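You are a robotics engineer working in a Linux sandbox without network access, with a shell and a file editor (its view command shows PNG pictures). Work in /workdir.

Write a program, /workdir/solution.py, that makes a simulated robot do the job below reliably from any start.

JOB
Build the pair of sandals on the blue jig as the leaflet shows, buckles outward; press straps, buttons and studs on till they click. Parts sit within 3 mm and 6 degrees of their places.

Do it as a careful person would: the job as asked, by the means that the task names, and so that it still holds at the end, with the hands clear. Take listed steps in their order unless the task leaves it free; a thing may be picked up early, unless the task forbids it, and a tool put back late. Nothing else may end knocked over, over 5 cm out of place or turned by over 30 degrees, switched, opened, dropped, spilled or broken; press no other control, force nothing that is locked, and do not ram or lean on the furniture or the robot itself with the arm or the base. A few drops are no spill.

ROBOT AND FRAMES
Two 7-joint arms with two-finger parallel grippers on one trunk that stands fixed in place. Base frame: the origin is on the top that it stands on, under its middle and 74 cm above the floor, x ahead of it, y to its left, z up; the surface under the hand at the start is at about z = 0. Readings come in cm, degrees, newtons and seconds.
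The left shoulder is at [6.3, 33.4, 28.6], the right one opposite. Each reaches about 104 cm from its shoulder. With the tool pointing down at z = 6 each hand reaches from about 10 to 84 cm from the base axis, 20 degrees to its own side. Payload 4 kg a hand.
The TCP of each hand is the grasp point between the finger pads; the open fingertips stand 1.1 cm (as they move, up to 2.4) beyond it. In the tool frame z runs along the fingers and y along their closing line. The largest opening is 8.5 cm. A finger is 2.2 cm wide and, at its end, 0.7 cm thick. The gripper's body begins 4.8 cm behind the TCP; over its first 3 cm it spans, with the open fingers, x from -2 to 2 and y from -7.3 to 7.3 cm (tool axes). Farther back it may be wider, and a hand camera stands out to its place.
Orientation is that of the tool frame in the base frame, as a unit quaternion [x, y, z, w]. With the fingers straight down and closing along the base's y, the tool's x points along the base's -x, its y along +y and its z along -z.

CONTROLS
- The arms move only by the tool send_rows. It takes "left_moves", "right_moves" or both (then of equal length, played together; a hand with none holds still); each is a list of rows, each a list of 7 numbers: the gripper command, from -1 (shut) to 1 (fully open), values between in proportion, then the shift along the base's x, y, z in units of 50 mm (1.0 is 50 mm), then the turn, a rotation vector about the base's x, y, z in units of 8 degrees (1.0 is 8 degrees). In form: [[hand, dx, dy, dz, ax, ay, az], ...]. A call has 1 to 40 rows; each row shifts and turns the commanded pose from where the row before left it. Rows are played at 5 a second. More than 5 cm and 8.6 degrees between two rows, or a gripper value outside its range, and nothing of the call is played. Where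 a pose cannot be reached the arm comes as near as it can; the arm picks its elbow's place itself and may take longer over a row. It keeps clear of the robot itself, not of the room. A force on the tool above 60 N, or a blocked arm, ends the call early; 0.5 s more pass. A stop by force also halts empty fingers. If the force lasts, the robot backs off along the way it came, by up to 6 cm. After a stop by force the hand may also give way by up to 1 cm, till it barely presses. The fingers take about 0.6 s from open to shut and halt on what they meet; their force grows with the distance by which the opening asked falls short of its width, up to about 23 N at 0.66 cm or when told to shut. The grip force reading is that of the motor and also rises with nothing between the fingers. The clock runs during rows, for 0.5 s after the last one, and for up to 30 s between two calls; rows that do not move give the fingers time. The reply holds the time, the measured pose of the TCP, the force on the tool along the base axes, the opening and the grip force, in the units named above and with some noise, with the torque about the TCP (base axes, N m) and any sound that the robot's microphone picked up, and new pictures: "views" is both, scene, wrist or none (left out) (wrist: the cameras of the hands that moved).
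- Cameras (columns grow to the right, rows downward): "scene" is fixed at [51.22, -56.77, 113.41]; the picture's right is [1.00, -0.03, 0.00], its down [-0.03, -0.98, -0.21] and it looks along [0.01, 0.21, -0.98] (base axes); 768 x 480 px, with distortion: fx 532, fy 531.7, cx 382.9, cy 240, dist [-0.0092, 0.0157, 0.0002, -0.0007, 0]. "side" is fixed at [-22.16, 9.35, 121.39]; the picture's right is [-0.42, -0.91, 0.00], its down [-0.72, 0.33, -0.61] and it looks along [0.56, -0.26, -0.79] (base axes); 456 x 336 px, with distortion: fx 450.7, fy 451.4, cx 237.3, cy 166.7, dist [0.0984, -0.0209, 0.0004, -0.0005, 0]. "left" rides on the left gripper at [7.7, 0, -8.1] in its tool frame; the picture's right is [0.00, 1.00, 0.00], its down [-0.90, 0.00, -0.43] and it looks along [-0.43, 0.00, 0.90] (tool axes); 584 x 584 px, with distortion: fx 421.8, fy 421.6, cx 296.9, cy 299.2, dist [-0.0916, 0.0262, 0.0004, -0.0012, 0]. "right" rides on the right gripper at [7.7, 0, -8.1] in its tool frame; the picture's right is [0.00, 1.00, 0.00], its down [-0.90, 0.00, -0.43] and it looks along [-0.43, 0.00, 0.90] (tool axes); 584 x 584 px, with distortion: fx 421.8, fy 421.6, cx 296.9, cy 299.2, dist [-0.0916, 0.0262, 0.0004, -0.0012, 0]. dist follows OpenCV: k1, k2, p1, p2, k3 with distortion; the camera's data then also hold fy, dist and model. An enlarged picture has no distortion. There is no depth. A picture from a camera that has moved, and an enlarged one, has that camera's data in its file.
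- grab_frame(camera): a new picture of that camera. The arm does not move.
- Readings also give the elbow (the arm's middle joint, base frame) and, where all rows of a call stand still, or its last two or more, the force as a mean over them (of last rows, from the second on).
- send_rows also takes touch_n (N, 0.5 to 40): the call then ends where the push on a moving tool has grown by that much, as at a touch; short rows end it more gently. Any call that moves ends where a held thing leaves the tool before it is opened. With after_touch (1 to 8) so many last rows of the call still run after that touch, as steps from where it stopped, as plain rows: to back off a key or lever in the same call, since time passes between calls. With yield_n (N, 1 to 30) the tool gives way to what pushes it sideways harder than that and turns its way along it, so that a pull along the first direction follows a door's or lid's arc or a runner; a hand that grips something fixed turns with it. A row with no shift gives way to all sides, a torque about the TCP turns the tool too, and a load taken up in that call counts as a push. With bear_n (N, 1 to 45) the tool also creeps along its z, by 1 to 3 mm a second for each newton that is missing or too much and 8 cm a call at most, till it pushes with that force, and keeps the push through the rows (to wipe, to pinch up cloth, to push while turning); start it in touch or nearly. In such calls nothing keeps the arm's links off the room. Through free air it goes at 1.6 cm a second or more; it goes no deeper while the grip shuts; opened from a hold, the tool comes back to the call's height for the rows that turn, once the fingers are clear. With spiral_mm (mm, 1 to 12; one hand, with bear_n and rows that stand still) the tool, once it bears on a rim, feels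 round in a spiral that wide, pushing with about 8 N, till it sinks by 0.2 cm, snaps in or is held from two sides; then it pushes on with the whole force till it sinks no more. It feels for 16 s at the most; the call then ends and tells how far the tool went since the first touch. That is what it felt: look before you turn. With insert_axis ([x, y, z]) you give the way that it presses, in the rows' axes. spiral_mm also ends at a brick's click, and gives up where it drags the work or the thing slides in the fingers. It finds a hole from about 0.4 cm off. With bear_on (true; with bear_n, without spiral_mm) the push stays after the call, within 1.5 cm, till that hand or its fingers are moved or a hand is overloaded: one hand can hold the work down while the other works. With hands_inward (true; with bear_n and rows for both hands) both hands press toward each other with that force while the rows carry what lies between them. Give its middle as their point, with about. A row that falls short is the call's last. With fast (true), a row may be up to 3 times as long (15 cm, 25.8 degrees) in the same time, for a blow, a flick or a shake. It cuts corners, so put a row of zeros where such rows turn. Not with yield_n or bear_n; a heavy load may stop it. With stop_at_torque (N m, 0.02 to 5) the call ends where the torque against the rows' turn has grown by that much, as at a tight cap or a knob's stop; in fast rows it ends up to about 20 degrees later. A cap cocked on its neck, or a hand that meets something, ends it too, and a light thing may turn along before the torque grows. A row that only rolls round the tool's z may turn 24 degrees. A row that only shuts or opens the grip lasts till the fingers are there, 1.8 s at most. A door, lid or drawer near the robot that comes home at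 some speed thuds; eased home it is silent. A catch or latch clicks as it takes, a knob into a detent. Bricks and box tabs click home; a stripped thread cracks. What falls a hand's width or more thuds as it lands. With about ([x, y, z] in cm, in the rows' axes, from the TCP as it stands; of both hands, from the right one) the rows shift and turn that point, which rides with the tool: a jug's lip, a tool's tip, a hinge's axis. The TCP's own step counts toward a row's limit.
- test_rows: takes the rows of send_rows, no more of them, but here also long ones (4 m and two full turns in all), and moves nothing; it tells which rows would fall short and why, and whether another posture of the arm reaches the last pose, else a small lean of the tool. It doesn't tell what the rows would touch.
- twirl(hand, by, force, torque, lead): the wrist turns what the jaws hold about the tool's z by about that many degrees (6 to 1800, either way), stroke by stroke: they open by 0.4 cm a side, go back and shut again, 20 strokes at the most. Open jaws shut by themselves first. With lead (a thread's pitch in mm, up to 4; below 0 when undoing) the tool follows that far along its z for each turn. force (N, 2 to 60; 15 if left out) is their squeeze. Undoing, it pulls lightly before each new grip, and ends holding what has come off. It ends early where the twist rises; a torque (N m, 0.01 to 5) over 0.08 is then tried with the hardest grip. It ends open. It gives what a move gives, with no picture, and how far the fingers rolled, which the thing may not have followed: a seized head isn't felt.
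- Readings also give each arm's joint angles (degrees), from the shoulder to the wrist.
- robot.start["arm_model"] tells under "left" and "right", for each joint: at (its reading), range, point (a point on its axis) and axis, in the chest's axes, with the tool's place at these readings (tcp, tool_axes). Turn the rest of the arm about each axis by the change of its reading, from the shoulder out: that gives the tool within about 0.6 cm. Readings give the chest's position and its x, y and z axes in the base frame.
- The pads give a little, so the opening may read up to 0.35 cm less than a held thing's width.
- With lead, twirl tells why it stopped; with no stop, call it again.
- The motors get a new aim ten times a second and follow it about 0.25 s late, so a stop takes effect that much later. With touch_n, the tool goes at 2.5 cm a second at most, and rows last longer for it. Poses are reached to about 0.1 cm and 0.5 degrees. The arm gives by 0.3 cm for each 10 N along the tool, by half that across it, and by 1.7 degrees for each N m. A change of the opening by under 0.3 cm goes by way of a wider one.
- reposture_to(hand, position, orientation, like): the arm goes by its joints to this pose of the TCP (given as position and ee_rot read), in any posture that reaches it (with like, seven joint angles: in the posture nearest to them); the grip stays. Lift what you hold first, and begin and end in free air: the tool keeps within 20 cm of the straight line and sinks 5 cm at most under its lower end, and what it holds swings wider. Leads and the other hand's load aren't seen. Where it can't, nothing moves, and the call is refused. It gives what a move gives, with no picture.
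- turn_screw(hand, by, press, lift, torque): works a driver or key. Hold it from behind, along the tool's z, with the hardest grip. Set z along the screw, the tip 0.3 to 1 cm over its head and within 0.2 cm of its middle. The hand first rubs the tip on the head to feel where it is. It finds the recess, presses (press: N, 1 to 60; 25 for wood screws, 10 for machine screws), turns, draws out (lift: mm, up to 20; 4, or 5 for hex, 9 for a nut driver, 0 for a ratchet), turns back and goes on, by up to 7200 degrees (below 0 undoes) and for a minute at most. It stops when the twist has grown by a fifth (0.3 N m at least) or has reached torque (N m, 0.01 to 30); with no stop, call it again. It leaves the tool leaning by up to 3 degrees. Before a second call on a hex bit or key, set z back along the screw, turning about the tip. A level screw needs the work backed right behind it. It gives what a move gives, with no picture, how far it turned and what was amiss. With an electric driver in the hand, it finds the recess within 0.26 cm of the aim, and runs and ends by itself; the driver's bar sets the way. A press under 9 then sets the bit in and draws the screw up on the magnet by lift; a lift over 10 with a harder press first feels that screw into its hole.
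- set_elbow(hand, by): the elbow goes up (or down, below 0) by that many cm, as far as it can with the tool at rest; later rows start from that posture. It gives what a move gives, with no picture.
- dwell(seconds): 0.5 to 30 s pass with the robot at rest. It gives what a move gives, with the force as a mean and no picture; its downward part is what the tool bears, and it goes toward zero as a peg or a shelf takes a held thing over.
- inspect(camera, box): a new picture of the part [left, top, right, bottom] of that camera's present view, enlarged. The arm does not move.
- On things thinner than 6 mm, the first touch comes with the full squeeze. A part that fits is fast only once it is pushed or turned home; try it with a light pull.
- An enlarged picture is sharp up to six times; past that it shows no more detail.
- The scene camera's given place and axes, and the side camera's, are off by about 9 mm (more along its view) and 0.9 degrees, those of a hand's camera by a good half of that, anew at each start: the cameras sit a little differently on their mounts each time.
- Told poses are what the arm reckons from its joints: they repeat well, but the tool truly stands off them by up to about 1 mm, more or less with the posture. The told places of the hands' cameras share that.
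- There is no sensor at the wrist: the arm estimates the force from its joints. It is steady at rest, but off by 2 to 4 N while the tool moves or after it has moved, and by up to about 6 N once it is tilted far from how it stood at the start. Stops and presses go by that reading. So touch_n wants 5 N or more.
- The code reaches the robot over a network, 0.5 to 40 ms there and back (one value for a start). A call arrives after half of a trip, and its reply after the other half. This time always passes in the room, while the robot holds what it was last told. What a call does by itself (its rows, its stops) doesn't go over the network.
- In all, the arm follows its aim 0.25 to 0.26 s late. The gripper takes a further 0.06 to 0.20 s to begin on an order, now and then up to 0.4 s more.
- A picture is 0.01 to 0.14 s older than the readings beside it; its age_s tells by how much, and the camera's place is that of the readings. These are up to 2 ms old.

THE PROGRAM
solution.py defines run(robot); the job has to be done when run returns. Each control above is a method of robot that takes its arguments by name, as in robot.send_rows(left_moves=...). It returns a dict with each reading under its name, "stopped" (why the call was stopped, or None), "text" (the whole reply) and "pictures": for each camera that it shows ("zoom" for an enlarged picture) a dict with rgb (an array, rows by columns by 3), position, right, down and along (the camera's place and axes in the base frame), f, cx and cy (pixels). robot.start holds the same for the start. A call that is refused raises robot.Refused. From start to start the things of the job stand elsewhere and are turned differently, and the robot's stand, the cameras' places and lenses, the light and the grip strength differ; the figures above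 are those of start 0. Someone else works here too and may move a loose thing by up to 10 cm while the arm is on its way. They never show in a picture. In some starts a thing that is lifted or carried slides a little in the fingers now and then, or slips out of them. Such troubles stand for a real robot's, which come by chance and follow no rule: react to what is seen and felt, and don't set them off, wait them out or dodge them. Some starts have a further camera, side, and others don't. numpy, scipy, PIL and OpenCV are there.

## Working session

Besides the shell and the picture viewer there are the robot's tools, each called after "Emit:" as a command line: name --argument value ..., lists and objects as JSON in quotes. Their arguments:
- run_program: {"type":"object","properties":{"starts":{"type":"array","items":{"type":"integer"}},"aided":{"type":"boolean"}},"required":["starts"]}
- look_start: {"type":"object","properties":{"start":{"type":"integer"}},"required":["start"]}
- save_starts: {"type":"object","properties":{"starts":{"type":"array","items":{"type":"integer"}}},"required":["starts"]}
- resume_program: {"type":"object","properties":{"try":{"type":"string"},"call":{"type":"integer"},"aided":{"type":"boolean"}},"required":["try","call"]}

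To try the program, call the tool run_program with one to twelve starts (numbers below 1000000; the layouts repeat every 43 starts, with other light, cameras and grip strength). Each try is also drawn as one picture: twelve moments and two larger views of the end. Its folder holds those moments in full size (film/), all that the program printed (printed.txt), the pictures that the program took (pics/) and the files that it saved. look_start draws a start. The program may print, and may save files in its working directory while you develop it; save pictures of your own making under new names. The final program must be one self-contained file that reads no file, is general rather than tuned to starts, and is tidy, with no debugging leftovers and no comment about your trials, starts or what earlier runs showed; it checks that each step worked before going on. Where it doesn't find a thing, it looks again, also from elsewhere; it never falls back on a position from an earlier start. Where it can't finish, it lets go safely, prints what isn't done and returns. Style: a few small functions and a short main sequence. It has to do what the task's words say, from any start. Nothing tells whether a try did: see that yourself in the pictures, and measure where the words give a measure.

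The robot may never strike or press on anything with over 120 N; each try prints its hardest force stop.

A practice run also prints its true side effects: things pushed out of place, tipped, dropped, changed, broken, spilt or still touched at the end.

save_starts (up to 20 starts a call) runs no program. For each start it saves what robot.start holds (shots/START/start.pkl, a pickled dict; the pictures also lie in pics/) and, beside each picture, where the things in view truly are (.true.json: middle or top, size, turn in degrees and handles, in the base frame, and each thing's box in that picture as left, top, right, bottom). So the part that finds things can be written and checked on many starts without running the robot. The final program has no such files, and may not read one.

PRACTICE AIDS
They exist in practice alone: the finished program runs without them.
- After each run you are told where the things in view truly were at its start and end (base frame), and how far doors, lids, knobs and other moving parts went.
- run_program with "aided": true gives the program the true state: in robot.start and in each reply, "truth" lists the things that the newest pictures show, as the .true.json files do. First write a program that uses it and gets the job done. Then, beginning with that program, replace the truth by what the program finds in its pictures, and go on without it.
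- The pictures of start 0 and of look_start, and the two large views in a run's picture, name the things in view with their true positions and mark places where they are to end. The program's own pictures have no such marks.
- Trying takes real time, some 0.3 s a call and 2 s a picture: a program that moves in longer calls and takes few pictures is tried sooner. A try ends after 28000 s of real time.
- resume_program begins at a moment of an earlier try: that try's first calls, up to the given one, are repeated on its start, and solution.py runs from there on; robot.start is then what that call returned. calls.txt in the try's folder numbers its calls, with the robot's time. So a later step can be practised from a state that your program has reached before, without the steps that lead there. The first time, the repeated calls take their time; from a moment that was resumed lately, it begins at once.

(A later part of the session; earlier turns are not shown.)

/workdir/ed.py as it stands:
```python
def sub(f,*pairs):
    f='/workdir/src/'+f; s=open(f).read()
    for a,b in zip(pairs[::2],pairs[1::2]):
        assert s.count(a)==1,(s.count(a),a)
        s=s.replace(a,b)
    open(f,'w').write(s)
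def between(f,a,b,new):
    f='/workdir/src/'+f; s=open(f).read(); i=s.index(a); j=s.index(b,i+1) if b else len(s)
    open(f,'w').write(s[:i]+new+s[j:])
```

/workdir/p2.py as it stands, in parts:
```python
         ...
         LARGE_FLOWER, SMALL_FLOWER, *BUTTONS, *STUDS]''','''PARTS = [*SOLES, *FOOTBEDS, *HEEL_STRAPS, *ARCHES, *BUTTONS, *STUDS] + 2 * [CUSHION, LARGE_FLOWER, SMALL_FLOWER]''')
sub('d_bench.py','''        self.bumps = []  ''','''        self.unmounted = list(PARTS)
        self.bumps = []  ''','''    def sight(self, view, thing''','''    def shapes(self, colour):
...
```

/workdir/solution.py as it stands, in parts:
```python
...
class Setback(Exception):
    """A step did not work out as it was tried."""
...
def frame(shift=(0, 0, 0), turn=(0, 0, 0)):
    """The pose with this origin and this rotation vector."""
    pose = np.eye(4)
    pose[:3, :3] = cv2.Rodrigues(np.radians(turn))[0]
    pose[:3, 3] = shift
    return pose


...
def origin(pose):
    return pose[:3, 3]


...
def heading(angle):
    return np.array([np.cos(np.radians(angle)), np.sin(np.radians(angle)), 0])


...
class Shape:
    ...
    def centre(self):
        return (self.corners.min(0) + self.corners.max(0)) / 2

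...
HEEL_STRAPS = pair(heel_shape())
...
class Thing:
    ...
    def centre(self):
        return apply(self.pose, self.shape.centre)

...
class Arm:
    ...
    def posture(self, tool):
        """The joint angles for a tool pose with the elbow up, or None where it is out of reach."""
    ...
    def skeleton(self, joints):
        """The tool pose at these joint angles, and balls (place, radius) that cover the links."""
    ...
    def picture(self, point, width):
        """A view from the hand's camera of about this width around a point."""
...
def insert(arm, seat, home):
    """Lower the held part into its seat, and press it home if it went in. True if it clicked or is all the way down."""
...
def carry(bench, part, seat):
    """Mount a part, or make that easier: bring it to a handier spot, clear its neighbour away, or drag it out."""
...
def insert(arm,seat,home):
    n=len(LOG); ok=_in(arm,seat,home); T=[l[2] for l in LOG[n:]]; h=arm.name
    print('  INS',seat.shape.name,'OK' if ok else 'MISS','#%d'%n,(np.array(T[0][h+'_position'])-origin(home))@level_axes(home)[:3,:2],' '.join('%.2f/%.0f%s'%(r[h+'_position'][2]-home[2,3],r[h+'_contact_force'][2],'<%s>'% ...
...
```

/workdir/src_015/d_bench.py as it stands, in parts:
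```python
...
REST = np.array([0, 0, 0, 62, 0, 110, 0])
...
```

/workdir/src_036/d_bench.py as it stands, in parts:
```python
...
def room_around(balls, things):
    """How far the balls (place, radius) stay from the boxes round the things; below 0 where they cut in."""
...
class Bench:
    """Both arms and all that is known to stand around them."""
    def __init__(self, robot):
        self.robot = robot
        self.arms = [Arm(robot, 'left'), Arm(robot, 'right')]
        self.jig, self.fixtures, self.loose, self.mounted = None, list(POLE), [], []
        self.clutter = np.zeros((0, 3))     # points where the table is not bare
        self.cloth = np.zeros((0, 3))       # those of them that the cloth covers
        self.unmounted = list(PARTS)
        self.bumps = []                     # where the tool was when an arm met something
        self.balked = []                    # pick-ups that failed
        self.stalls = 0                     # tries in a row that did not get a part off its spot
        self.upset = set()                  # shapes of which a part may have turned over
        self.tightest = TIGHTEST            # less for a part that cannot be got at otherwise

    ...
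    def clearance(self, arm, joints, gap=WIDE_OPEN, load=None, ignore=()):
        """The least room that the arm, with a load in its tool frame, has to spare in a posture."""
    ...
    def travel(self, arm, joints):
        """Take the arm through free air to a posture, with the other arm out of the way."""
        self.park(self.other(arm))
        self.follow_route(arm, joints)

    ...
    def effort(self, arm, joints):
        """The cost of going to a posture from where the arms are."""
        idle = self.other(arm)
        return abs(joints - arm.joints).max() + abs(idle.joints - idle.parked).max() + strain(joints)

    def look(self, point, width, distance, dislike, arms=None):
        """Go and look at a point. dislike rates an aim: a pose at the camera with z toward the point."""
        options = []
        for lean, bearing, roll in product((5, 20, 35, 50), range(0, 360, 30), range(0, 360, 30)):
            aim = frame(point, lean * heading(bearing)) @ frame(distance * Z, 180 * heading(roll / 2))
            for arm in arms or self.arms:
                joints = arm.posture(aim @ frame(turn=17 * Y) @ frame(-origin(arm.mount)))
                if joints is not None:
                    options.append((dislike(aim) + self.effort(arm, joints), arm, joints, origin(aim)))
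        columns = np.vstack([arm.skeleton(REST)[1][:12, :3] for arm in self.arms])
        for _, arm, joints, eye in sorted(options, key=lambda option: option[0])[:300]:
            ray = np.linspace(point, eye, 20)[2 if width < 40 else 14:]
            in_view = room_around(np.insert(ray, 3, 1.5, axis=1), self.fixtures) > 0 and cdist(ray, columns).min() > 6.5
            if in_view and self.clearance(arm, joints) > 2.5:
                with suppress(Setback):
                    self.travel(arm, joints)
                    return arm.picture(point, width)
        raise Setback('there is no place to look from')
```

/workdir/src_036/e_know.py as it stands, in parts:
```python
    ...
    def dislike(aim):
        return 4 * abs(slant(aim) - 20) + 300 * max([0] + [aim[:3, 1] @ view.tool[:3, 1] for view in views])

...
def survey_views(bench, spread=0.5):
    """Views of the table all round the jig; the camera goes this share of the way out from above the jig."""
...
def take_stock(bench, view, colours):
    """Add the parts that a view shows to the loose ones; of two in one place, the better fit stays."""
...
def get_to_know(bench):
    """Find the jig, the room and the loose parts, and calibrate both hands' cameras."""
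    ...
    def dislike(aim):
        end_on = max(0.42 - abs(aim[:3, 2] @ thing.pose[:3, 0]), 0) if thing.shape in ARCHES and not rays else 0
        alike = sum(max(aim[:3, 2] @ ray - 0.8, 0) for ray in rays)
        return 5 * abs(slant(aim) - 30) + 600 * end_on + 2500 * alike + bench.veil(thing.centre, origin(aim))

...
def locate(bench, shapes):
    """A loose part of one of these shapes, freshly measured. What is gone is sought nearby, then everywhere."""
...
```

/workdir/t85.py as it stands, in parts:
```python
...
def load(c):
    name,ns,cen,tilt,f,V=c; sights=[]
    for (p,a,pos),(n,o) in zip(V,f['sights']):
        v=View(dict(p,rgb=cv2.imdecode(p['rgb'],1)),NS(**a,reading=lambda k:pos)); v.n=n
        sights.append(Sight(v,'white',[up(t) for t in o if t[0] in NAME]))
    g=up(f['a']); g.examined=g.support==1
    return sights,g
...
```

```bash
cd /workdir && for s in 34 77 120; do echo == $s; sed -n '/PLAN/,$p' runs/039_start$s/log.txt | cut -c1-170 | head -42; done
```

```text
== 34
PLAN right heel strap [  1.86 -43.75  -0.  ] [  0.   -0.  105.3] 0.97 right tilt 58 cost 980 351 RELAY [ 9.  -5.6 -0. ] [ 0.  0. 90.] cpu 4.0
   #52 t114 repo l p[37.31 26.33 54.73] F[-0. -0.  2.] gap 8.52 [ 21   0   9  62   0 110 -15] 
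   #53 t117 repo r p[ 33.46 -34.72  31.63] F[3. 1. 0.] gap 8.52 [ -11   14    0   94   -6   97 -113] 
   #54 t120 repo r p[ 37.8  -37.05  54.73] F[ 1.  0. -2.] gap 8.52 [  -5    0    2   62    0  110 -148] 
   #55 t128 repo r p[ 37.17 -40.36  54.75] F[ 3.  2. -1.] gap 8.52 [ -8   0   6  62   0 110   8] 
   #56 t131 repo r p[ 19.56 -40.55  31.21] F[2. 0. 2.] gap 8.52 [-15  20  -1 107   8 107  25] 
   #57 t133 repo r p[ 18.29 -44.47  17.11] F[3. 0. 3.] gap 8.52 [-13  38   1 116  16  82   9] 
   #58 t140 send r p[  7.55 -45.44  10.38] F[5. 0. 4.] gap 2.04  right hand out of reach, approached as far as the arm can: row 9 (row 9: the arm would meet the robot's b
  fit #59 close_in right heel strap [ 0.    0.02 -0.01] [-0. -0.  0.] 0.95
   #60 t144 send r p[  4.34 -45.73   6.61] F[ 2. -1.  4.] gap 2.04  
   #61 t145 send r p[  4.32 -45.72   6.65] F[ 1. -1.  5.] gap 0.40  
  load #62 [ 0.23 -0.14 -0.  ] [-0.   0.  -0.6] 0.41
   #63 t148 send r p[ 18.24 -44.46  17.13] F[ 3. -1.  3.] gap 0.36  
   #64 t150 repo l p[37.31 26.33 54.73] F[0. 1. 0.] gap 8.52 [ 21   0   9  62   0 110 -15] 
   #65 t152 send r p[ 26.46 -28.18  15.85] F[ 2. -1.  2.] gap 0.36  
   #66 t153 repo r p[ 26.45 -28.19  15.85] F[ 2. -0.  3.] gap 0.36 [  7  43   0 103  -4  90  -6] 
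   #67 t156 send r p[26.13 -8.01 17.16] F[ 3. -0.  3.] gap 0.36  
   #68 t158 repo r p[26.12 -8.03 17.16] F[2. 0. 3.] gap 0.36 [ 27  48  -2  89 -23  96 -20] 
  load #69 [-0.22  0.13 -0.04] [-0.6 -1.4 -1.1] 0.94
   #70 t166 send r p[10.83 -7.93  7.79] F[4. 1. 2.] gap 0.36  
   #71 t168 send r p[10.81 -7.99  6.71] F[3. 0. 4.] gap 0.36  TOUCH
   #72 t170 send r p[10.79 -7.87  6.73] F[ 4. -0.  3.] gap 1.40  
   #73 t172 send r p[26.1  -7.99 17.22] F[3. 1. 2.] gap 1.40  
   #74 t174 send r p[26.09 -7.99 17.21] F[3. 1. 2.] gap 8.52  
   #75 t175 repo l p[37.31 26.33 54.73] F[2. 1. 2.] gap 8.52 [ 21   0   9  62   0 110 -15] 
   #76 t178 repo r p[16.55 -4.55 19.17] F[ 2. -1.  1.] gap 8.52 [ 52  19  -2 112 -17  65  13] 
   #78 t181 repo r p[ 37.32 -26.35  54.76] F[ 4.  1. -0.] gap 8.52 [ 18   0   7  62   0 110  13] 
   #79 t183 repo l p[47.32 17.39 59.06] F[ 1. -0.  1.] gap 8.52 [ 28   6   2  52   8  97 -30] 
   #80 t187 repo l p[16.17 -9.94 34.37] F[ 0. -0. -0.] gap 8.52 [71 19 -3 77 -4 86 30] 
   #81 t188 repo l p[ 16.13 -10.7   19.5 ] F[-2.  1. -1.] gap 8.52 [ 68  38  -2  78 -11  83  21] 
  see #82 #77 right heel strap (1.00) -> right heel strap [ 8.91 -5.53 -0.  ] [ 0.   0.  90.1] 0.93 cpu 0.5
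   #83 t192 repo l p[33.91 14.46 27.34] F[-2. -0. -2.] gap 8.52 [ 24  36  -1  78 -10 108  15] 
   #84 t194 repo l p[37.81 29.34 54.81] F[1. 1. 0.] gap 8.52 [ 11   0   5  62   0 110  21] 
   #85 t195 repo l p[37.37 26.33 54.79] F[1. 0. 0.] gap 8.52 [ 14   0   2  62   0 110  21] 
== 77
== 120
PLAN right heel strap [  1.83 -43.71  -0.  ] [  0.  -0. 105.] 0.98 right tilt 58 cost 1020 355 RELAY [35.44 17.37 -0.  ] [ 0.  0. 45.] cpu 4.0
   #54 t113 repo l p[37.37 26.36 54.74] F[ 1. -1. -0.] gap 8.51 [ 21   0   9  62   0 110 -78] 
   #55 t118 repo r p[ 37.66 -37.89  54.77] F[ 1.  2. -3.] gap 8.51 [-10   0  -1  62   0 110 -71] 
   #56 t123 repo r p[ 18.18 -44.57  17.15] F[ 3. -2.  0.] gap 8.51 [-14  38   0 116  16  83   9] 
   #57 t130 send r p[  7.44 -45.42  10.34] F[ 3. -1.  1.] gap 2.13  right hand out of reach, approached as far as the arm can: row 9 (row 9: the arm would meet the robot'
  fit #58 close_in right heel strap [0.04 0.03 0.02] [ 0.  -0.   0.2] 0.97
   #59 t134 send r p[  4.37 -45.72   6.66] F[2. 0. 0.] gap 2.13  
   #60 t135 send r p[  4.37 -45.73   6.7 ] F[2. 0. 2.] gap 0.39  
  load #61 [ 0.16 -0.15 -0.03] [-0.   0.  -1.6] 0.48
   #62 t138 send r p[ 18.19 -44.56  17.12] F[ 1. -0. -2.] gap 0.39  
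   #63 t139 repo l p[37.38 26.36 54.74] F[-0.  0. -1.] gap 8.51 [ 21   0   9  62   0 110 -78] 
   #64 t141 send r p[ 26.07 -32.66  13.5 ] F[ 0. -1. -0.] gap 0.39  
   #65 t142 repo r p[ 26.06 -32.67  13.55] F[ 1. -2. -0.] gap 0.39 [ -3  41   0 108  -2  81  -6] 
   #66 t145 send r p[ 32.34 -18.1   12.08] F[ 2. -2.  2.] gap 0.39  
   #67 t146 repo r p[ 32.3  -18.11  12.09] F[ 2. -2.  1.] gap 0.39 [  9  44   0  99 -21  80 -19] 
   #68 t148 send r p[35.53 -1.95 13.12] F[ 0. -1. -2.] gap 0.39  
   #69 t149 repo r p[35.52 -1.98 13.13] F[ 2. -1. -1.] gap 0.39 [ 20  48   0  91 -39  78 -32] 
   #70 t152 send r p[35.09 14.35 17.15] F[ 3. -1. -1.] gap 0.39  
   #71 t153 repo r p[35.08 14.35 17.11] F[ 3. -2. -1.] gap 0.39 [ 31  51  -1  82 -57  77 -46] 
  load #72 [-0.21  0.11 -0.01] [-0.8 -1.7 -1.1] 0.97
   #73 t158 send r p[35.14 14.36  7.76] F[-0. -2. -0.] gap 0.39  
   #74 t160 send r p[35.1  14.38  6.74] F[ 2. -0.  1.] gap 0.39  TOUCH
   #75 t162 send r p[35.09 14.38  6.74] F[ 2. -0.  1.] gap 1.40  
   #76 t164 send r p[35.15 14.35 17.19] F[ 2. -2. -2.] gap 1.40  
   #77 t165 send r p[35.13 14.36 17.16] F[ 1. -2. -2.] gap 8.51  
   #78 t167 repo l p[37.38 26.36 54.74] F[ 1. -2. -1.] gap 8.51 [ 21   0   9  62   0 110 -78] 
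   #79 t169 repo r p[37.51  9.14 19.96] F[-1.  0. -1.] gap 8.51 [ 43  27   0  97 -25  46 -59] 
   #81 t171 repo l p[37.37 26.35 54.74] F[ 0. -1. -2.] gap 8.51 [ 21   0   9  62   0 110 -78] 
   #82 t174 repo r p[30.79 17.64 20.66] F[-0. -1.  1.] gap 8.51 [ 73  37  -1  76  20  65 -20] 
  see #83 #80 right heel strap (1.00) -> right heel strap [35.43 17.4   0.  ] [-0.  -0.  44.4] 0.98 cpu 0.5
   #84 t176 repo l p[37.37 26.36 54.74] F[-0. -1. -1.] gap 8.51 [ 21   0   9  62   0 110 -78] 
   #85 t178 repo r p[24.61 10.64 39.48] F[ 0. -1.  1.] gap 8.51 [ 71  18  -3  70  11  88 -20] 
   #86 t181 repo r p[ 37.34 -26.38  54.72] F[3. 2. 0.] gap 8.51 [ 20   0   8  62   0 110 -19] 
   #87 t182 repo r p[ 37.34 -26.35  54.72] F[3. 1. 0.] gap 8.51 [ 20   0   8  62   0 110 -19] 
```

```bash
cd /workdir && grep -vE '^   #' runs/039_start77/log.txt | cut -c1-170 | tail -32; tail -30 runs/039_start77/log.txt | grep '#' | cut -c1-120; sed -n '/^def close_view/,$p' src/e_know.py
```

```text
CAL right 0.64 [28.29 -7.47  0.  ] [  0.    0.  -90.2] [-0.11 -0.1   0.45] [0.  0.  0.4] [-0. -0. -0. -0. -0. -0.  0.]
  fit #33 fit_jig jig [ 0.16 -0.48 -1.26] [-0.  0. -0.] 0.98
  fit #33 fit_jig jig [0.   0.   0.01] [-0.   0.2 -0. ] 0.98
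  fit #37 fit_jig jig [-0.07  0.48 -1.19] [0. 0. 0.] 0.97
  fit #37 fit_jig jig [ 0.   -0.   -0.01] [0.2 0.2 0. ] 0.97
  fit #39 fit_jig jig [ 0.29 -0.43 -1.18] [-0. -0. -0.] 0.98
  fit #39 fit_jig jig [-0.    0.   -0.01] [-0.1 -0.1 -0. ] 0.98
  fit #41 fit_jig jig [ 0.3  -0.33 -1.21] [ 0. -0.  0.] 0.94
  fit #41 fit_jig jig [-0.   -0.02 -0.  ] [ 0.2 -0.2  0. ] 0.95
  fit #43 fit_jig jig [-0.34 -0.02 -1.24] [-0. -0. -0.] 0.96
  fit #43 fit_jig jig [0.   0.01 0.01] [-0.1 -0.1  0. ] 0.96
  fit #45 fit_jig jig [-0.15  0.31 -1.23] [-0.  0. -0.] 0.95
  fit #45 fit_jig jig [0.   0.01 0.01] [-0.2  0.1  0. ] 0.95
CAL left 0.92 [28.28 -7.49  0.  ] [  0.    0.  -90.1] [-0.03  0.24 -1.27] [ 0.  -0.1 -0.2] [-0.  0. -0.  0. -0.  0.  0.]
  see #50 #52 right middle strap (0.81) -> right middle strap [ 42.44 -23.67   0.  ] [  0.   -0.  139.7] 0.95 cpu 0.5
  fit #50 face_buckle right middle strap [-0.02 -0.    0.  ] [-0.  -0.  -0.1] 0.95
  see #55 #58 left toe strap (0.82) -> left toe strap [59.19 31.25  0.  ] [ 0.  -0.  85.9] 0.95 cpu 0.6
  fit #58 face_buckle left toe strap [-0.01 -0.01 -0.  ] [ 0.   0.  -0.1] 0.99
  see #60 #62 left middle strap (0.90) -> left middle strap [36.49 30.1   0.  ] [ 0.   0.  83.3] 0.94 cpu 0.7
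  fit #60 face_buckle left middle strap [-0.   -0.01  0.  ] [ 0.  0. -0.] 0.98
  see #64 #66 right toe strap (0.90) -> right toe strap [  8.41 -15.24   0.  ] [ 0.  -0.  43.5] 0.99 cpu 0.7
  fit #64 face_buckle right toe strap [ 0.    0.03 -0.  ] [ 0.  -0.  -0.3] 1.00
  see #70 #68 left heel strap (0.92) -> left heel strap [ 5.69 16.96 -0.  ] [  -0.    -0.  -126.1] 0.97 cpu 0.6
Traceback (most recent call last):
  File "solution.py", line 2019, in run
    try: _run(rec)
         ~~~~^^^^^
  File "solution.py", line 2036, in _run
    part=locate(bench,[HEEL_STRAPS[1]])
  File "solution.py", line 1348, in locate
    raise Setback(f'the {shapes[0].name} is nowhere to be seen')
<run_path>.Setback: the right heel strap is nowhere to be seen
   #67 t136 repo l p[ 9.95 13.75 18.72] F[-0. -0.  1.] gap 8.51 [ 62  10  -1 126 -10  64  30] 
   #69 t140 repo l p[14.38 17.73 17.1 ] F[-0. -1.  2.] gap 8.51 [ 31  16   1 129 -18  65 -18] 
  see #70 #68 left heel strap (0.92) -> left heel strap [ 5.69 16.96 -0.  ] [  -0.    -0.  -126.1] 0.97 cpu 0.6
   #71 t143 repo l p[20.44 12.88 34.61] F[-1. -1.  0.] gap 8.51 [53  5 -4 97  2 96  4] 
   #73 t146 repo l p[33.92 13.54 34.11] F[-2. -1.  0.] gap 8.51 [ 50   3  -5 102  23  77  32] 
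   #75 t148 repo l p[37.08 -2.63 36.36] F[-0.  1.  2.] gap 8.51 [46  4 -6 97  6 53 38] 
   #77 t150 repo l p[ 28.33 -22.17  31.69] F[0. 1. 1.] gap 8.51 [70 17 -2 98 20 30 39] 
   #79 t154 repo l p[ 17.64 -21.22  34.93] F[0. 0. 2.] gap 8.51 [ 65  14  -2  93 -29  48  38] 
   #81 t156 repo l p[19.49 -2.38 36.38] F[ 0. -1.  3.] gap 8.51 [ 50   6   3  95 -27  80  44] 
   #83 t160 repo l p[ 16.43 -12.47  19.87] F[-0. -1.  3.] gap 8.51 [ 48  47  -1  83 -44  88  40] 
   #84 t164 repo l p[ 16.1  -40.46  13.83] F[ 0. -0.  1.] gap 8.51 [ 62  79  -4  19 -48  89  22] 
   #86 t169 repo l p[54.48 11.71 48.04] F[-0.  0.  2.] gap 8.51 [  0  25  -2  57 -40  96   1] 
   #87 t172 repo l p[26.15  5.23 55.48] F[-0.  0.  0.] gap 8.51 [ 45   0  -5  62  -4 106   0] 
   #88 t177 repo l p[15.71 17.74 37.2 ] F[-0. -0.  2.] gap 8.51 [ 46  -5  -3 102  -4 101  98] 
   #90 t180 repo l p[41.14 21.08 38.1 ] F[ 0. -1.  0.] gap 8.51 [21  7  0 85  3 87 99] 
   #92 t182 repo l p[49.34 -3.27 38.77] F[-0.  1.  2.] gap 8.51 [ 30  32  -4  50 -12  93  86] 
   #94 t185 repo l p[37.28 26.39 54.72] F[1. 0. 1.] gap 8.51 [ 15   0   4  62   0 110  86] 
   #95 t187 repo r p[ 44.56 -31.39  40.33] F[-1.  1.  1.] gap 8.51 [  16   15    2   74   15   99 -134] 
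   #97 t188 repo r p[ 37.32 -26.34  54.78] F[-2.  2.  0.] gap 8.51 [  14    0    2   62    0  110 -133] 
   #98 t192 repo l p[ 15.42 -21.8   35.5 ] F[0. 0. 2.] gap 8.51 [ 65  18  -3  84 -27  60  95] 
   #100 t194 repo l p[13.44 -3.15 38.17] F[-1.  0.  2.] gap 8.51 [ 57   5  -3  92 -22  84  92] 
def close_view(bench, thing, *earlier):
    """A slanting view of a thing, from another side than the earlier ones."""
    rays = [unit(thing.centre - origin(view.pose)) for view in earlier]

    def dislike(aim):
        end_on = max(0.42 - abs(aim[:3, 2] @ thing.pose[:3, 0]), 0) if thing.shape in ARCHES and not rays else 0
        alike = sum(max(aim[:3, 2] @ ray - 0.8, 0) for ray in rays)
        return 5 * abs(slant(aim) - 30) + 600 * end_on + 2500 * alike + bench.veil(thing.centre, origin(aim))

    return bench.look(thing.centre, norm(thing.shape.size) + 5, 28, dislike)


def settled(thing, sights):
    """The thing laid quite flat, and at its usual height, as far as it is off by no more than a fit may err."""
    flat = 180 * round(lean(thing.pose) / 180)
    if abs(lean(thing.pose) - flat) < min(25 / norm(thing.shape.size), 6):
        thing = thing.leaning(flat)
        rise = min(np.subtract(thing.shape.levels, underside(thing)), key=abs)
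        if 0.01 < abs(rise) < 0.25:
            thing.pose = fit(Thing(thing.shape, raised(thing.pose, rise)), sights, ON_TABLE, 0.3).pose
    return thing


def standing_flowers(sights, guess):
    """Ways in which a large flower may stand on edge near a guess. Only its upper rim is sure to look white then."""
    rims = [sight.view.on_level(middle, 2.5) for sight in sights for _, middle, area in sight.blobs() if area < 10]
    places = [place for place in rims if norm(place - guess.centre) < 4][:2] or [guess.centre]
    poses = [frame((x, y, 1.6), yaw * Z) @ frame(turn=90 * X) @ frame(-LARGE_FLOWER.centre, spin * Z)
             for (x, y, _), yaw, spin in product(places, range(0, 360, 20), (0, 20, 40))]
    return best_of([fit(Thing(LARGE_FLOWER, pose), sights, ON_TABLE, 0.5)
                    for pose in poses if pose[:3, 2] @ guess.pose[:3, 2] > -0.01], 12)


def make_out(bench, sights, guess):
    """The part that two sights show near a guess: as parts are laid out if that fits, or else however it lies."""
    def merit(thing):
        expected = thing in found or thing is askew[-1] and guess.examined
        return thing.support + 0.04 * expected + 0.04 * (lean(thing.pose) < 20) + 0.1 * (thing.shape in bench.upset)

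    shapes = bench.shapes(guess.shape.colour)
    found = [fit_both(thing, sights, ON_TABLE, 0.3) for thing in recognise(sights[0], shapes)]
    sure = [thing for thing in found if thing.certain]
    if sure:
        return min(sure, key=lambda thing: norm(thing.centre - guess.centre))
    if lean(guess.pose) < 1 and guess.shape.period == 30:       # half hidden, it makes no patch of its own
        nearby = [replace(guess, pose=frame(shift) @ guess.pose) for shift in circle(1.1, 0 * Z, 8)]
        found += [fit_both(thing, sights, ON_TABLE, 0.8) for thing in nearby]
    fallen = [thing for masks in zip(*map(Sight.masks, sights)) for thing in recognise_fallen(sights, masks, shapes)]
    if LARGE_FLOWER in bench.upset.intersection(shapes):
        fallen += standing_flowers(sights, guess)
    askew = [fit_both(thing, sights, ANYHOW, 0.4) for thing in fallen + [guess]]
    return settled(max(found + askew, key=merit), sights)


def study(bench, guess):
    """What lies near a guess, and the two sights that show it best.

    More views are taken while it only half fits, and fresh ones if it lies at the pictures' edge.
    """
    thing, views = guess, [close_view(bench, guess)]
    for _ in range(3):
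        views.append(close_view(bench, thing, *views))
        sights = sorted((bench.sight(view, guess) for view in views),
                        key=lambda sight: -sight.support(thing) * len(sight.contour(thing)[0]))[:2]
        aim, thing = thing.centre, make_out(bench, sights, thing)
        centred = norm(thing.centre - aim) < 2.5
        if thing.support < 0.45 or thing.certain and centred:
            break
        if not centred:
            views = [close_view(bench, thing)]
    return thing, sights


def examine(bench, guess):
    """Look closely at what was seen from afar, and return what is there now."""
    try:
        thing, sights = study(bench, guess)
    finally:
        bench.loose.remove(guess)
    if not (thing.credible and plausible(bench, thing)):
        return None
    if thing.shape in bench.upset and thing.shape.under_edge and abs(thing.pose[2, 2]) > 0.7:
        if shows_underside(bench, thing) != (lean(thing.pose) > 90):
            thing = settled(fit_both(thing.turned(180 * thing.pose[:3, 0]), sights, ANYHOW, 0.4), sights)
    bench.loose = [other for other in bench.loose if not same_place(thing, other)] + [thing]
    thing.examined = True
    if thing.shape in ARCHES and lean(thing.pose) < 1:
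        face_buckle(bench, thing, [sight.view for sight in sights])
    return thing


def locate(bench, shapes):
    """A loose part of one of these shapes, freshly measured. What is gone is sought nearby, then everywhere."""
    colours = {shape.colour for shape in shapes}

    def promise(thing):
        if thing.examined:
            return thing.support + (2 if thing.certain else -2)
        return thing.support if thing.shape in shapes else 0.8 - thing.support

    for spread in None, 0.3, 0.75:
        if spread:
            bench.loose = [thing for thing in bench.loose if thing.certain or thing.shape.colour not in colours]
            for view in survey_views(bench, spread):
                take_stock(bench, view, colours)
        while guesses := [t for t in bench.loose if t.shape in shapes or t.shape.colour in colours and not t.examined]:
            guess = max(guesses, key=promise)
            with suppress(Setback):
                thing = examine(bench, guess)
                if thing and thing.shape in shapes and (thing.certain or guess.examined):
                    forget_doubtful(bench)
                    return thing
                if guess.examined:
                    take_stock(bench, bench.look(guess.centre, 44, 42, lambda aim: 3 * slant(aim)), colours)
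    raise Setback(f'the {shapes[0].name} is nowhere to be seen')
```

```bash
cd /workdir && sed -n '1,/^def close_view/p' src/e_know.py | sed -n '/^def plausible/,$p'; sed -n '/^def same_place/,/^def /p' src/e_know.py | head -12; grep -E 'repo' runs/039_start77/log.txt | head -30 | cut -c1-110; cat sh2.py; python3 - <<'E'
import pickle,numpy as np
st,L=pickle.load(open('runs/039_start77/log.pkl','rb'))
P=np.array([3,-43.3,4.])
for i,(n,kw,r) in enumerate(L):
    if n=='inspect' or n=='grab_frame':
        p=list(r['pictures'].values())[0]; d=P-np.array(p['position']); z=d@p['along']
        u,v=p['cx']+p['f']*(d@p['right'])/z,p['cy']+p['f']*(d@p['down'])/z
        print(i+1,kw,np.round(p['position']),round(u),round(v),round(z))
E
```

```text
def plausible(bench, thing):
    """Whether a part could lie there: near the jig, and not within the table, a wall or the leaflet."""
    x, y, _ = apply(inv(bench.jig.pose), thing.centre)
    room = room_around(np.r_[thing.centre, 0][None], bench.fixtures)
    return abs(x) < 66 and abs(y) < 48 and min(room, underside(thing)) > -0.5


def same_place(thing, other):
    """Whether two sightings are likely to be of one part."""
    apart = norm((other.centre - thing.centre)[:2])
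    return other.shape.colour == thing.shape.colour and apart < min(3.5, 0.8 + thing.shape.size[0] / 2)


def take_stock(bench, view, colours):
    """Add the parts that a view shows to the loose ones; of two in one place, the better fit stays."""
    for colour in colours:
        sight = Sight(view, colour, POLE[:3] + bench.mounted + [thing for thing in bench.loose if thing.examined])
        for thing in recognise(sight, bench.shapes(colour)):
            rivals = [other for other in bench.loose if same_place(thing, other) and not other.examined]
            if all(thing.support > rival.support for rival in rivals) and plausible(bench, thing):
                bench.loose = [other for other in bench.loose if other not in rivals] + [thing]


def forget_doubtful(bench):
    """Drop poor sightings, and those of a colour of which all parts are mounted."""
    bench.loose = [thing for thing in bench.loose if bench.shapes(thing.shape.colour)
                   and (thing.examined or thing.support > (0.3 if thing.shape.period == 360 else 0.6))]


def find_clutter(bench, views):
    """Note the points round the jig at which no view shows bare table, and which of them the cloth covers."""
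    cells, bare, amber = apply(bench.jig.pose, np.mgrid[-60:48:0.5, -45:37:0.5, 0:1].T[0]), False, False
    for view in views:
        shades = np.nan_to_num(np.log(sample(view.rgb, view.project(cells)) + 0.02), nan=-9)
        grey, shade = np.ptp(shades, axis=2) < 0.17, shades.mean(2)
        even = cv2.morphologyEx(shade, cv2.MORPH_GRADIENT, np.ones((3, 3))) < 0.2
        bare |= grey & even & (abs(shade - np.median(shade[grey & (shade > -3)])) < 0.55)
        tinted = np.uint8(sample(view.channel('amber'), view.project(cells)) > 0.8)
        amber |= cv2.morphologyEx(tinted, cv2.MORPH_OPEN, np.ones((7, 7))) > 0
    bench.clutter, bench.cloth = cells[::2, ::2][~bare[::2, ::2]], cells[::2, ::2][amber[::2, ::2]]
    for thing in bench.loose:
        if thing.pose[2, 3] < 0.5 and thing.support > 0.6:
            offsets = abs(apply(inv(thing.pose), bench.clutter) - thing.shape.centre)
            bench.clutter = bench.clutter[(offsets > thing.shape.size / 2 + 1.5).any(1)]


def get_to_know(bench):
    """Find the jig, the room and the loose parts, and calibrate both hands' cameras."""
    bench.jig = find_jig(bench)
    bench.mounted.append(bench.jig)
    views = survey_views(bench)
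    bench.fixtures = POLE + find_room(views, bench.jig)
    for arm in bench.arms:
        bench.choose_berth(arm)
    calibrate(bench, [views[-1].arm, bench.other(views[-1].arm)])
    bench.fixtures = POLE + find_room(views, bench.jig)
    for view in views:
        take_stock(bench, view, sorted({shape.colour for shape in PARTS}))
    forget_doubtful(bench)
    find_clutter(bench, views)


def face_buckle(bench, thing, views):
    """Turn an arched strap round if its buckle is on the other leg, which takes a view of one leg from outside."""
    across = thing.pose[:3, 0] * np.sign(thing.shape.buckle[0])

    def sideways(camera):
        return unit(origin(camera) - thing.centre) @ across

    view = max(views, key=lambda view: abs(sideways(view.pose)))
    if abs(sideways(view.pose)) < 0.3:
        view = bench.look(thing.centre, 12, 28, lambda aim: 1500 * max(0.5 - abs(sideways(aim)), 0))
    side, pose = np.sign(sideways(view.pose)), fit(thing, [bench.sight(view, thing)], ON_TABLE, 0.4).pose
    spot = thing.shape.buckle * [side, side, 1] + block((0, -0.25, -0.15), (0, 0.25, 0.15))
    bare = np.nanmedian(sample(view.channel('pink'), view.project(apply(pose, spot)))) > 0.4
    if bare == (side > 0):
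        thing.pose = thing.pose @ frame(turn=180 * Z)


def shows_underside(bench, thing):
    """Whether a round part that lies flat shows the sharp edge that only its underside has."""
    view = bench.look(thing.centre, thing.shape.size[0] + 2, 19, lambda aim: 600 * norm(np.cross(aim[:3, 2], thing.pose[:3, 2])))
    pose = fit(thing, [bench.sight(view, thing)], ON_TABLE, 0.3).pose
    face = thing.shape.size[2] * Z * (lean(pose) < 90)
    on, off = (sample(view.rgb, view.project(apply(pose, circle(radius, face, 6)))) for radius in thing.shape.under_edge)
    return np.median((off[:, 1] + 0.05) / (on[:, 1] + 0.05)) < 0.935


def close_view(bench, thing, *earlier):
def same_place(thing, other):
    """Whether two sightings are likely to be of one part."""
    apart = norm((other.centre - thing.centre)[:2])
    return other.shape.colour == thing.shape.colour and apart < min(3.5, 0.8 + thing.shape.size[0] / 2)


def take_stock(bench, view, colours):
   #1 t3 repo l p[37.38 26.33 54.78] F[-1. -0.  0.] gap 8.51 [  7   0  -5  62   0 110 137] 
   #2 t6 repo r p[ 31.22 -11.08  38.66] F[ 1.  3. -0.] gap 8.51 [ 22   7  -2  88 -18  93 127] 
   #5 t9 repo r p[22.26 14.42 36.09] F[ 2.  1. -0.] gap 8.51 [ 49  20  -1  83 -36  76 110] 
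   #7 t11 repo r p[41.03 12.55 36.72] F[ 2.  4. -0.] gap 8.51 [ 39  20  -1  80 -27  61  92] 
   #9 t13 repo r p[ 39.04 -11.79  38.37] F[ 0.  1. -2.] gap 8.51 [30 -2  4 97 -9 68 99] 
   #11 t15 repo r p[ 40.91 -29.68  39.32] F[-2.  2.  0.] gap 8.51 [  9   4   1  87   3  88 112] 
   #13 t17 repo r p[ 22.58 -28.09  37.63] F[ 1.  2. -0.] gap 8.51 [ 12   0  -4 100   1 106 130] 
   #15 t20 repo r p[14.81 -7.47 39.44] F[ 2.  1. -1.] gap 8.51 [ 47   2  -4  93 -17  99 128] 
   #17 t23 repo r p[26.3  -1.05 21.97] F[-2.  2.  1.] gap 8.51 [ 65  26   0  93  10  77 138] 
   #19 t27 repo r p[ 36.14 -12.46  21.21] F[-0.  1. -0.] gap 8.51 [ 15  23  -1 103 -23  70  82] 
   #21 t34 repo r p[27.04 -7.47 10.66] F[-0.  3. -1.] gap 8.51 [ 49  23   1 122  -5  37 -44] 
   #23 t38 repo r p[33.43 -5.23  9.32] F[1. 1. 1.] gap 8.51 [  34   44    2   92  -18   71 -108] 
   #25 t42 repo r p[ 32.98 -22.09  17.09] F[1. 3. 0.] gap 8.51 [ -15   28    2  121  -39   68 -162] 
   #27 t44 repo r p[35.47 -9.37  7.86] F[1. 2. 0.] gap 8.51 [  17   46    1  100  -31   66 -139] 
   #29 t48 repo r p[ 37.31 -26.38  54.8 ] F[-2.  1.  0.] gap 8.51 [  14    0    2   62    0  110 -139] 
   #30 t50 repo l p[39.2   6.02 34.75] F[ 0. -0.  1.] gap 8.51 [ 17  24  -1  78 -31  95 137] 
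   #32 t52 repo l p[39.13 -1.38 19.41] F[0. 0. 3.] gap 8.51 [ 25  42  -3  78 -29  83 132] 
   #34 t54 repo l p[40.62  7.18 37.62] F[ 0. -0.  1.] gap 8.51 [ 24  21  -3  70 -14  96 132] 
   #35 t57 repo l p[18.84 -8.25 39.78] F[-1.  0.  1.] gap 8.51 [ 75  18  -4  69   8  96 155] 
   #36 t59 repo l p[ 23.36 -11.76  22.02] F[-1. -1.  1.] gap 8.51 [ 76  36  -3  75  15  82 155] 
   #38 t64 repo l p[28.73 -1.59  8.99] F[-0.  0.  2.] gap 8.51 [ 37  30  -2 124 -57  28  70] 
   #40 t73 repo l p[27.12 -8.31 10.7 ] F[-0.  1.  2.] gap 8.51 [ 61  34   1 100  -5  46 -87] 
   #42 t76 repo l p[ 24.16 -12.67  22.04] F[-1. -0.  0.] gap 8.51 [ 78  34  -1  79  18  76 -52] 
   #44 t80 repo l p[25.79 -4.04  9.81] F[-1. -0.  0.] gap 8.51 [ 72  27   0 123  38  23 -14] 
   #46 t98 repo l p[ 26.04 -22.49  11.91] F[-0.  1.  1.] gap 8.51 [66 47 -2 71 -5 61  4] 
   #47 t101 repo l p[ 16.19 -40.18  14.12] F[-1.  0.  3.] gap 8.51 [ 62  77  -3  22 -48  88  24] 
   #49 t106 repo l p[ 36.23 -21.1   19.51] F[-1. -1.  1.] gap 8.51 [68 37 -1 79 20 50 73] 
   #51 t110 repo l p[ 48.06 -14.58  17.01] F[-2. -0.  1.] gap 8.51 [ 30  51  -2  65 -40  70  40] 
   #53 t114 repo l p[57.42 14.42 28.63] F[-0. -0.  1.] gap 8.51 [  7  35  -1  66 -22  83  15] 
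   #54 t116 repo l p[60.06 37.68 19.19] F[-1.  1.  1.] gap 8.51 [-16  43   0  69 -20  78 -10] 
from rp import *
import sys
ims=[];R={}
for a in sys.argv[1:]:
    if '_' in a: r=R.setdefault(a,None) or Run(a.replace('_','_start')); continue
    ims.append(r.show(int(a),True))
mont(ims,'v/m.png',min(len(ims),4),400)
3 {'camera': 'right', 'box': [0, 0, 584, 584]} [27. -9. 49.] -131 219 41
4 {'camera': 'right', 'box': [139, 109, 436, 406]} [27. -9. 49.] -568 210 41
6 {'camera': 'right', 'box': [40, 0, 552, 512]} [20. 14. 47.] -682 653 30
8 {'camera': 'right', 'box': [41, 0, 552, 511]} [37. 14. 47.] -1019 1026 23
10 {'camera': 'right', 'box': [41, 0, 553, 512]} [33. -7. 47.] -507 420 31
12 {'camera': 'right', 'box': [41, 0, 552, 511]} [ 37. -23.  47.] -177 115 38
14 {'camera': 'right', 'box': [41, 0, 552, 511]} [ 20. -23.  47.] 196 236 48
16 {'camera': 'right', 'box': [41, 0, 552, 511]} [11. -7. 50.] -66 240 45
18 {'camera': 'right', 'box': [97, 36, 497, 436]} [19. -2. 30.] -250 -808 21
20 {'camera': 'right', 'box': [97, 35, 496, 434]} [40. -7. 31.] -57 801 42
22 {'camera': 'right', 'box': [0, 0, 584, 584]} [35. -7. 18.] 799 597 28
24 {'camera': 'right', 'box': [0, 0, 584, 584]} [ 38. -13.  16.] 1093 -818 13
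26 {'camera': 'right', 'box': [96, 35, 496, 435]} [ 29. -26.  27.] -2735 -431 7
28 {'camera': 'right', 'box': [0, 0, 584, 584]} [ 34. -17.  16.] 13499 41370 0
31 {'camera': 'left', 'box': [0, 0, 584, 584]} [37.  7. 46.] 164 -47 53
33 {'camera': 'left', 'box': [96, 35, 496, 435]} [38. -2. 31.] -7 -336 36
37 {'camera': 'left', 'box': [98, 38, 497, 437]} [18. -8. 31.] -681 808 23
39 {'camera': 'left', 'box': [0, 0, 584, 584]} [34. -4. 18.] 872 -33 26
41 {'camera': 'left', 'box': [0, 0, 584, 584]} [34. -4. 18.] 504 681 35
43 {'camera': 'left', 'box': [97, 37, 496, 436]} [ 28. -18.  31.] 1690 496 17
45 {'camera': 'left', 'box': [0, 0, 584, 584]} [ 23. -11.  18.] -2635 4761 -3
48 {'camera': 'left', 'box': [192, 131, 403, 342]} [ 24. -45.  21.] 319 375 27
50 {'camera': 'left', 'box': [191, 131, 402, 342]} [ 27. -24.  25.] 1085 25864 -2
52 {'camera': 'left', 'box': [191, 130, 403, 342]} [ 55. -16.  25.] 1098 358 51
55 {'camera': 'left', 'box': [187, 125, 409, 347]} [67. 44. 25.] 637 1186 89
58 {'camera': 'left', 'box': [186, 125, 408, 347]} [59. 16. 25.] -6071 -1171 -14
60 {'camera': 'left', 'box': [192, 131, 403, 342]} [44. 17. 25.] -81237 327 -1
62 {'camera': 'left', 'box': [191, 129, 403, 341]} [50. 38. 25.] 1034 1173 71
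64 {'camera': 'left', 'box': [186, 124, 408, 346]} [ 24. -15.  25.] 1072 -647 25
66 {'camera': 'left', 'box': [186, 125, 408, 347]} [  6. -15.  30.] -201 -1103 21
68 {'camera': 'left', 'box': [194, 133, 401, 340]} [12.  4. 25.] -371 5422 -12
70 {'camera': 'left', 'box': [193, 132, 400, 339]} [25. 18. 20.] 2918 387 27
72 {'camera': 'left', 'box': [42, 0, 553, 511]} [25.  4. 40.] 4069 -3745 5
74 {'camera': 'left', 'box': [41, 0, 553, 512]} [31.  4. 40.] -1108 2653 -11
76 {'camera': 'left', 'box': [43, 0, 554, 511]} [34. -8. 46.] 1132 -424 23
78 {'camera': 'left', 'box': [41, 0, 552, 511]} [ 21. -24.  40.] 803 -253 22
80 {'camera': 'left', 'box': [44, 0, 555, 511]} [ 19. -23.  46.] 371 213 47
82 {'camera': 'left', 'box': [42, 0, 553, 511]} [23. -7. 46.] 339 -129 40
85 {'camera': 'left', 'box': [186, 125, 408, 347]} [ 24. -45.  20.] 322 385 26
89 {'camera': 'left', 'box': [41, 0, 553, 512]} [11. 12. 46.] -1396 -1023 14
91 {'camera': 'left', 'box': [42, 0, 553, 511]} [37. 14. 46.] 370 -6509 5
93 {'camera': 'left', 'box': [42, 0, 553, 511]} [46. -8. 49.] 609 -493 32
96 {'camera': 'right', 'box': [41, 0, 552, 511]} [ 41. -35.  50.] 671 -32 39
99 {'camera': 'left', 'box': [40, 0, 552, 512]} [ 11. -21.  46.] 271 168 45
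101 {'camera': 'left', 'box': [42, 0, 553, 511]} [10. -5. 49.] -18 55 43
```

```bash
cd /workdir && sh build.sh; sed -n '/^def survey_views/,/^def /p' src/e_know.py; python3 - <<'E'
import pickle,numpy as np,cv2
st,L=pickle.load(open('runs/039_start77/log.pkl','rb'))
ims=[]
for n in (14,48,80,85,99):
    p=list(L[n-1][2]['pictures'].values())[0]; ims.append(cv2.resize(cv2.imdecode(p['rgb'],1),(300,300))[...,::-1])
cv2.imwrite('v/m.png',np.hstack(ims))
E
for s in 34 120; do grep -B6 -m1 'see #' runs/039_start$s/log.txt | cut -c1-120; done
```

```text
def survey_views(bench, spread=0.5):
    """Views of the table all round the jig; the camera goes this share of the way out from above the jig."""
    views = []
    for x, y in (-36, -17), (-36, 17), (0, 22), (30, 17), (30, -17), (0, -22):
        point, eye = apply(bench.jig.pose, [[x, y, 0], [spread * x, spread * y - 4, 48]])
        views.append(bench.look(point, 60, 50, lambda aim: 10 * norm(origin(aim) - eye)))
    return views


def best_place(views, shape, poses):
  fit #45 fit_jig jig [-0.    0.01 -0.05] [0.1 0.6 0. ] 0.93
CAL left 0.73 [28.24 -7.55 -0.  ] [ -0.   -0.  -89.8] [0.38 0.5  0.15] [ 0.5  0.2 -0.5] [ 0.  0. -0. -0. -0. -0.  0.]
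   #46 t103 repo l p[37.3  26.35 54.75] F[0. 0. 2.] gap 8.52 [ 21   0   9  62   0 110 -15] 
   #47 t106 repo r p[ 16.79 -43.22  14.4 ] F[ 4. -0. -0.] gap 8.52 [  -7   34    3  125   16   70 -148] 
   #49 t108 repo l p[37.31 26.33 54.73] F[-0. -0.  2.] gap 8.52 [ 21   0   9  62   0 110 -15] 
   #50 t109 repo r p[ 16.8  -43.22  14.4 ] F[ 4. -0.  1.] gap 8.52 [  -7   34    3  125   16   70 -148] 
  see #48 #51 right toe strap (0.47) -> right heel strap [  1.86 -43.75  -0.  ] [  0.   -0.  105.3] 0.97 cpu 0.5
   #46 t97 repo l p[22.05 -9.68 34.09] F[ 0. -2. -0.] gap 8.51 [ 73  22  -2  73   7  88 -78] 
   #47 t100 repo l p[37.37 26.34 54.73] F[ 0. -2. -1.] gap 8.51 [ 21   0   9  62   0 110 -78] 
   #48 t101 repo l p[37.38 26.35 54.74] F[ 0. -1. -1.] gap 8.51 [ 21   0   9  62   0 110 -78] 
   #49 t105 repo r p[ 16.72 -40.87  15.15] F[ 1.  0. -2.] gap 8.51 [  -4   32    2  126   13   71 -150] 
   #51 t106 repo l p[37.37 26.36 54.74] F[ 1. -1. -1.] gap 8.51 [ 21   0   9  62   0 110 -78] 
   #52 t107 repo r p[ 16.77 -40.86  15.16] F[ 1.  0. -2.] gap 8.51 [  -4   32    2  126   13   71 -150] 
  see #53 #50 right heel strap (0.56) -> right heel strap [  1.83 -43.71  -0.  ] [  0.  -0. 105.] 0.98 cpu 0.5
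```

View /workdir/v/m.png

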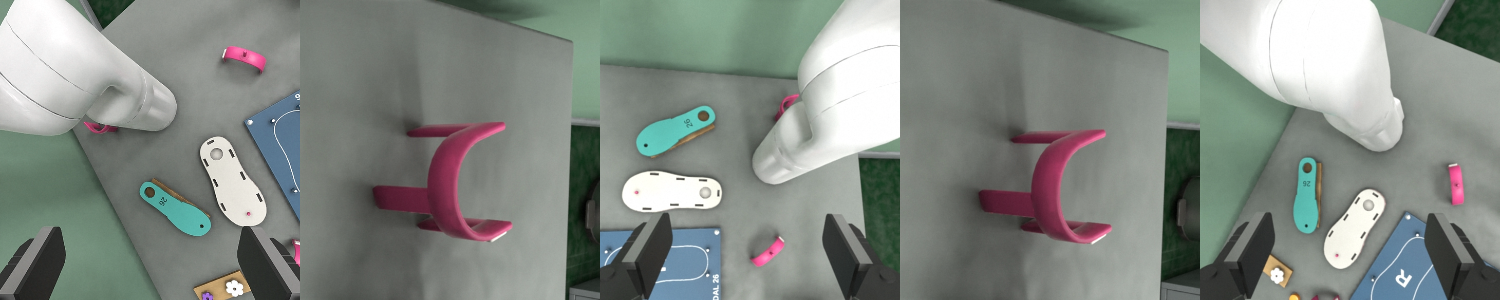

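```bash
cd /workdir && python3 - <<'E'
from ed import *
between('d_bench.py','''    def look(self, point, width, distance, dislike, arms=None):''',None,'''    def in_view(self, point, eye, width):
        """Whether the line of sight is free; for a wide view, its first stretch will do."""
        ray = np.linspace(point, eye, 20)[2 if width < 40 else 14:]
        return room_around(np.insert(ray, 3, 1.5, axis=1), self.fixtures) > 0 and cdist(ray, self.columns).min() > 6.5

    def look(self, point, width, distance, dislike, arms=None):
        """Go and look at a point. dislike rates an aim: a pose at the camera with z toward the point."""
        options = []
        for lean, bearing, roll in product((5, 20, 35, 50), range(0, 360, 30), range(0, 360, 30)):
            aim = frame(point, lean * heading(bearing)) @ frame(distance * Z, 180 * heading(roll / 2))
            for arm in arms or self.arms:
                joints = arm.posture(aim @ frame(turn=17 * Y) @ frame(-origin(arm.mount)))
                if joints is not None:
                    options.append((dislike(aim) + self.effort(arm, joints), arm, joints, origin(aim)))
        usable = ((arm, joints) for _, arm, joints, eye in sorted(options, key=itemgetter(0))
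                  if self.in_view(point, eye, width) and self.clearance(arm, joints) > 2.5)
        for arm, joints in islice(usable, 100):
            with suppress(Setback):
                self.travel(arm, joints)
                return arm.picture(point, width)
        raise Setback('there is no place to look from')


''')
sub('d_bench.py','''        self.jig, self.fixtures, self.loose''','''        self.columns = np.vstack([arm.skeleton(REST)[1][:12, :3] for arm in self.arms])
        self.jig, self.fixtures, self.loose''')
sub('e_know.py','''    views = []
    for x, y in (-36, -17)''','''    for x, y in (-36, -17)''',
'''        views.append(bench.look(point, 60, 50, lambda aim: 10 * norm(origin(aim) - eye)))
    return views
''','''        yield bench.look(point, 60, 50, lambda aim: 10 * norm(origin(aim) - eye))


def nook_views(bench):
    """Views of what the arms' own columns hide from above the jig."""
    for arm, side in product(bench.arms, (1, -1)):
        with suppress(Setback):
            yield bench.look((arm.shoulder[1] + 11 * side) * Y + 2 * X, 30, 28, slant)
''','''    views = survey_views(bench)
''','''    views = list(survey_views(bench))
''','''    for spread in None, 0.3, 0.75:
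        if spread:
''','''    for views in None, survey_views(bench, 0.3), survey_views(bench, 0.75), nook_views(bench):
        if views:
''','''            for view in survey_views(bench, spread):
''','''            for view in views:
''')
E
grep -n 'survey_views' src/*.py | cut -c1-120; sh build.sh; cat > exp_nook.py <<'E'
LIMIT=500
def _run(robot):
    bench=Bench(robot); get_to_know(bench)
    keep=list(bench.loose); bench.loose=[t for t in keep if t.centre[1]>-35 or t.centre[0]>12]
    for v in nook_views(bench):
        take_stock(bench,v,['pink']); print('NOOK',origin(v.pose),[(t.shape.name,t.centre.round(),round(t.support,2)) for t in bench.loose if t not in keep])
    for _ in range(5):
        part=locate(bench,[HEEL_STRAPS[1]])
        if part.centre[1]>-35: break
        try: carry(bench,part,None)
        except Setback as e: print('Setback',e)
E
cat exp_nook.py >> solution.py
```

```text
src/e_know.py:88:def survey_views(bench, spread=0.5):
src/e_know.py:175:    views = list(survey_views(bench))
src/e_know.py:313:    for views in None, survey_views(bench, 0.3), survey_views(bench, 0.75), nook_views(bench):
```

Emit:
run_program --starts '[77]' --aided true

```text
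start 77: the program ran to its end; ended at 190 s after 89 calls; force stops 0; side effects: none; picture: runs/040_start77/film.png
truly, at the start (base frame, cm): left sandal sole middle [26.0, 8.9, 1.2], turned 86.0 degrees; left footbed middle [24.7, 20.3, 2.0], turned -78.0 degrees; heel cushion middle [53.0, 26.9, 0.6], turned -19.0 degrees; large flower middle [44.7, 17.7, 2.0], turned -80.0 degrees; small flower middle [43.6, 23.6, 2.0], turned -80.0 degrees; right sandal sole middle [26.0, -26.8, 1.2], turned -92.0 degrees; right footbed middle [25.8, -39.0, 2.0], turned -60.0 degrees; heel cushion middle [47.4, -29.7, 0.6], turned -84.0 degrees; large flower middle [45.0, -35.7, 2.0], turned -87.0 degrees; small flower middle [45.3, -41.7, 2.0], turned -87.0 degrees; left toe strap middle [59.2, 31.3, 3.1], turned -94.0 degrees; left middle strap middle [36.5, 30.2, 3.4], turned -97.0 degrees; left heel strap middle [4.7, 17.7, 2.6], turned -126.0 degrees; flower button middle [42.9, -11.2, 0.6], turned 6.0 degrees; strap stud middle [29.4, 28.0, 0.6], turned 32.0 degrees; right toe strap middle [8.3, -15.3, 3.1], turned -137.0 degrees
truly, at the end (base frame, cm): left sandal sole middle [26.0, 8.9, 1.2], turned 86.0 degrees; left footbed middle [24.7, 20.3, 2.0], turned -78.0 degrees; heel cushion middle [53.0, 26.9, 0.6], turned -19.0 degrees; large flower middle [44.7, 17.7, 2.0], turned -80.0 degrees; small flower middle [43.6, 23.6, 2.0], turned -80.0 degrees; right sandal sole middle [26.0, -26.8, 1.2], turned -92.0 degrees; right footbed middle [25.8, -39.0, 2.0], turned -60.0 degrees; heel cushion middle [47.4, -29.7, 0.6], turned -84.0 degrees; large flower middle [45.0, -35.7, 2.0], turned -87.0 degrees; small flower middle [45.3, -41.7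, 2.0], turned -87.0 degrees; left toe strap middle [59.2, 31.3, 3.1], turned -94.0 degrees; left middle strap middle [36.5, 30.2, 3.4], turned -97.0 degrees; left heel strap middle [4.7, 17.7, 2.6], turned -126.0 degrees; flower button middle [42.9, -11.2, 0.6], turned 6.0 degrees; strap stud middle [29.4, 28.0, 0.6], turned 32.0 degrees; right toe strap middle [8.3, -15.3, 3.1], turned -137.0 degrees
END sim 190 real 247 cpu 30 pics 32
```

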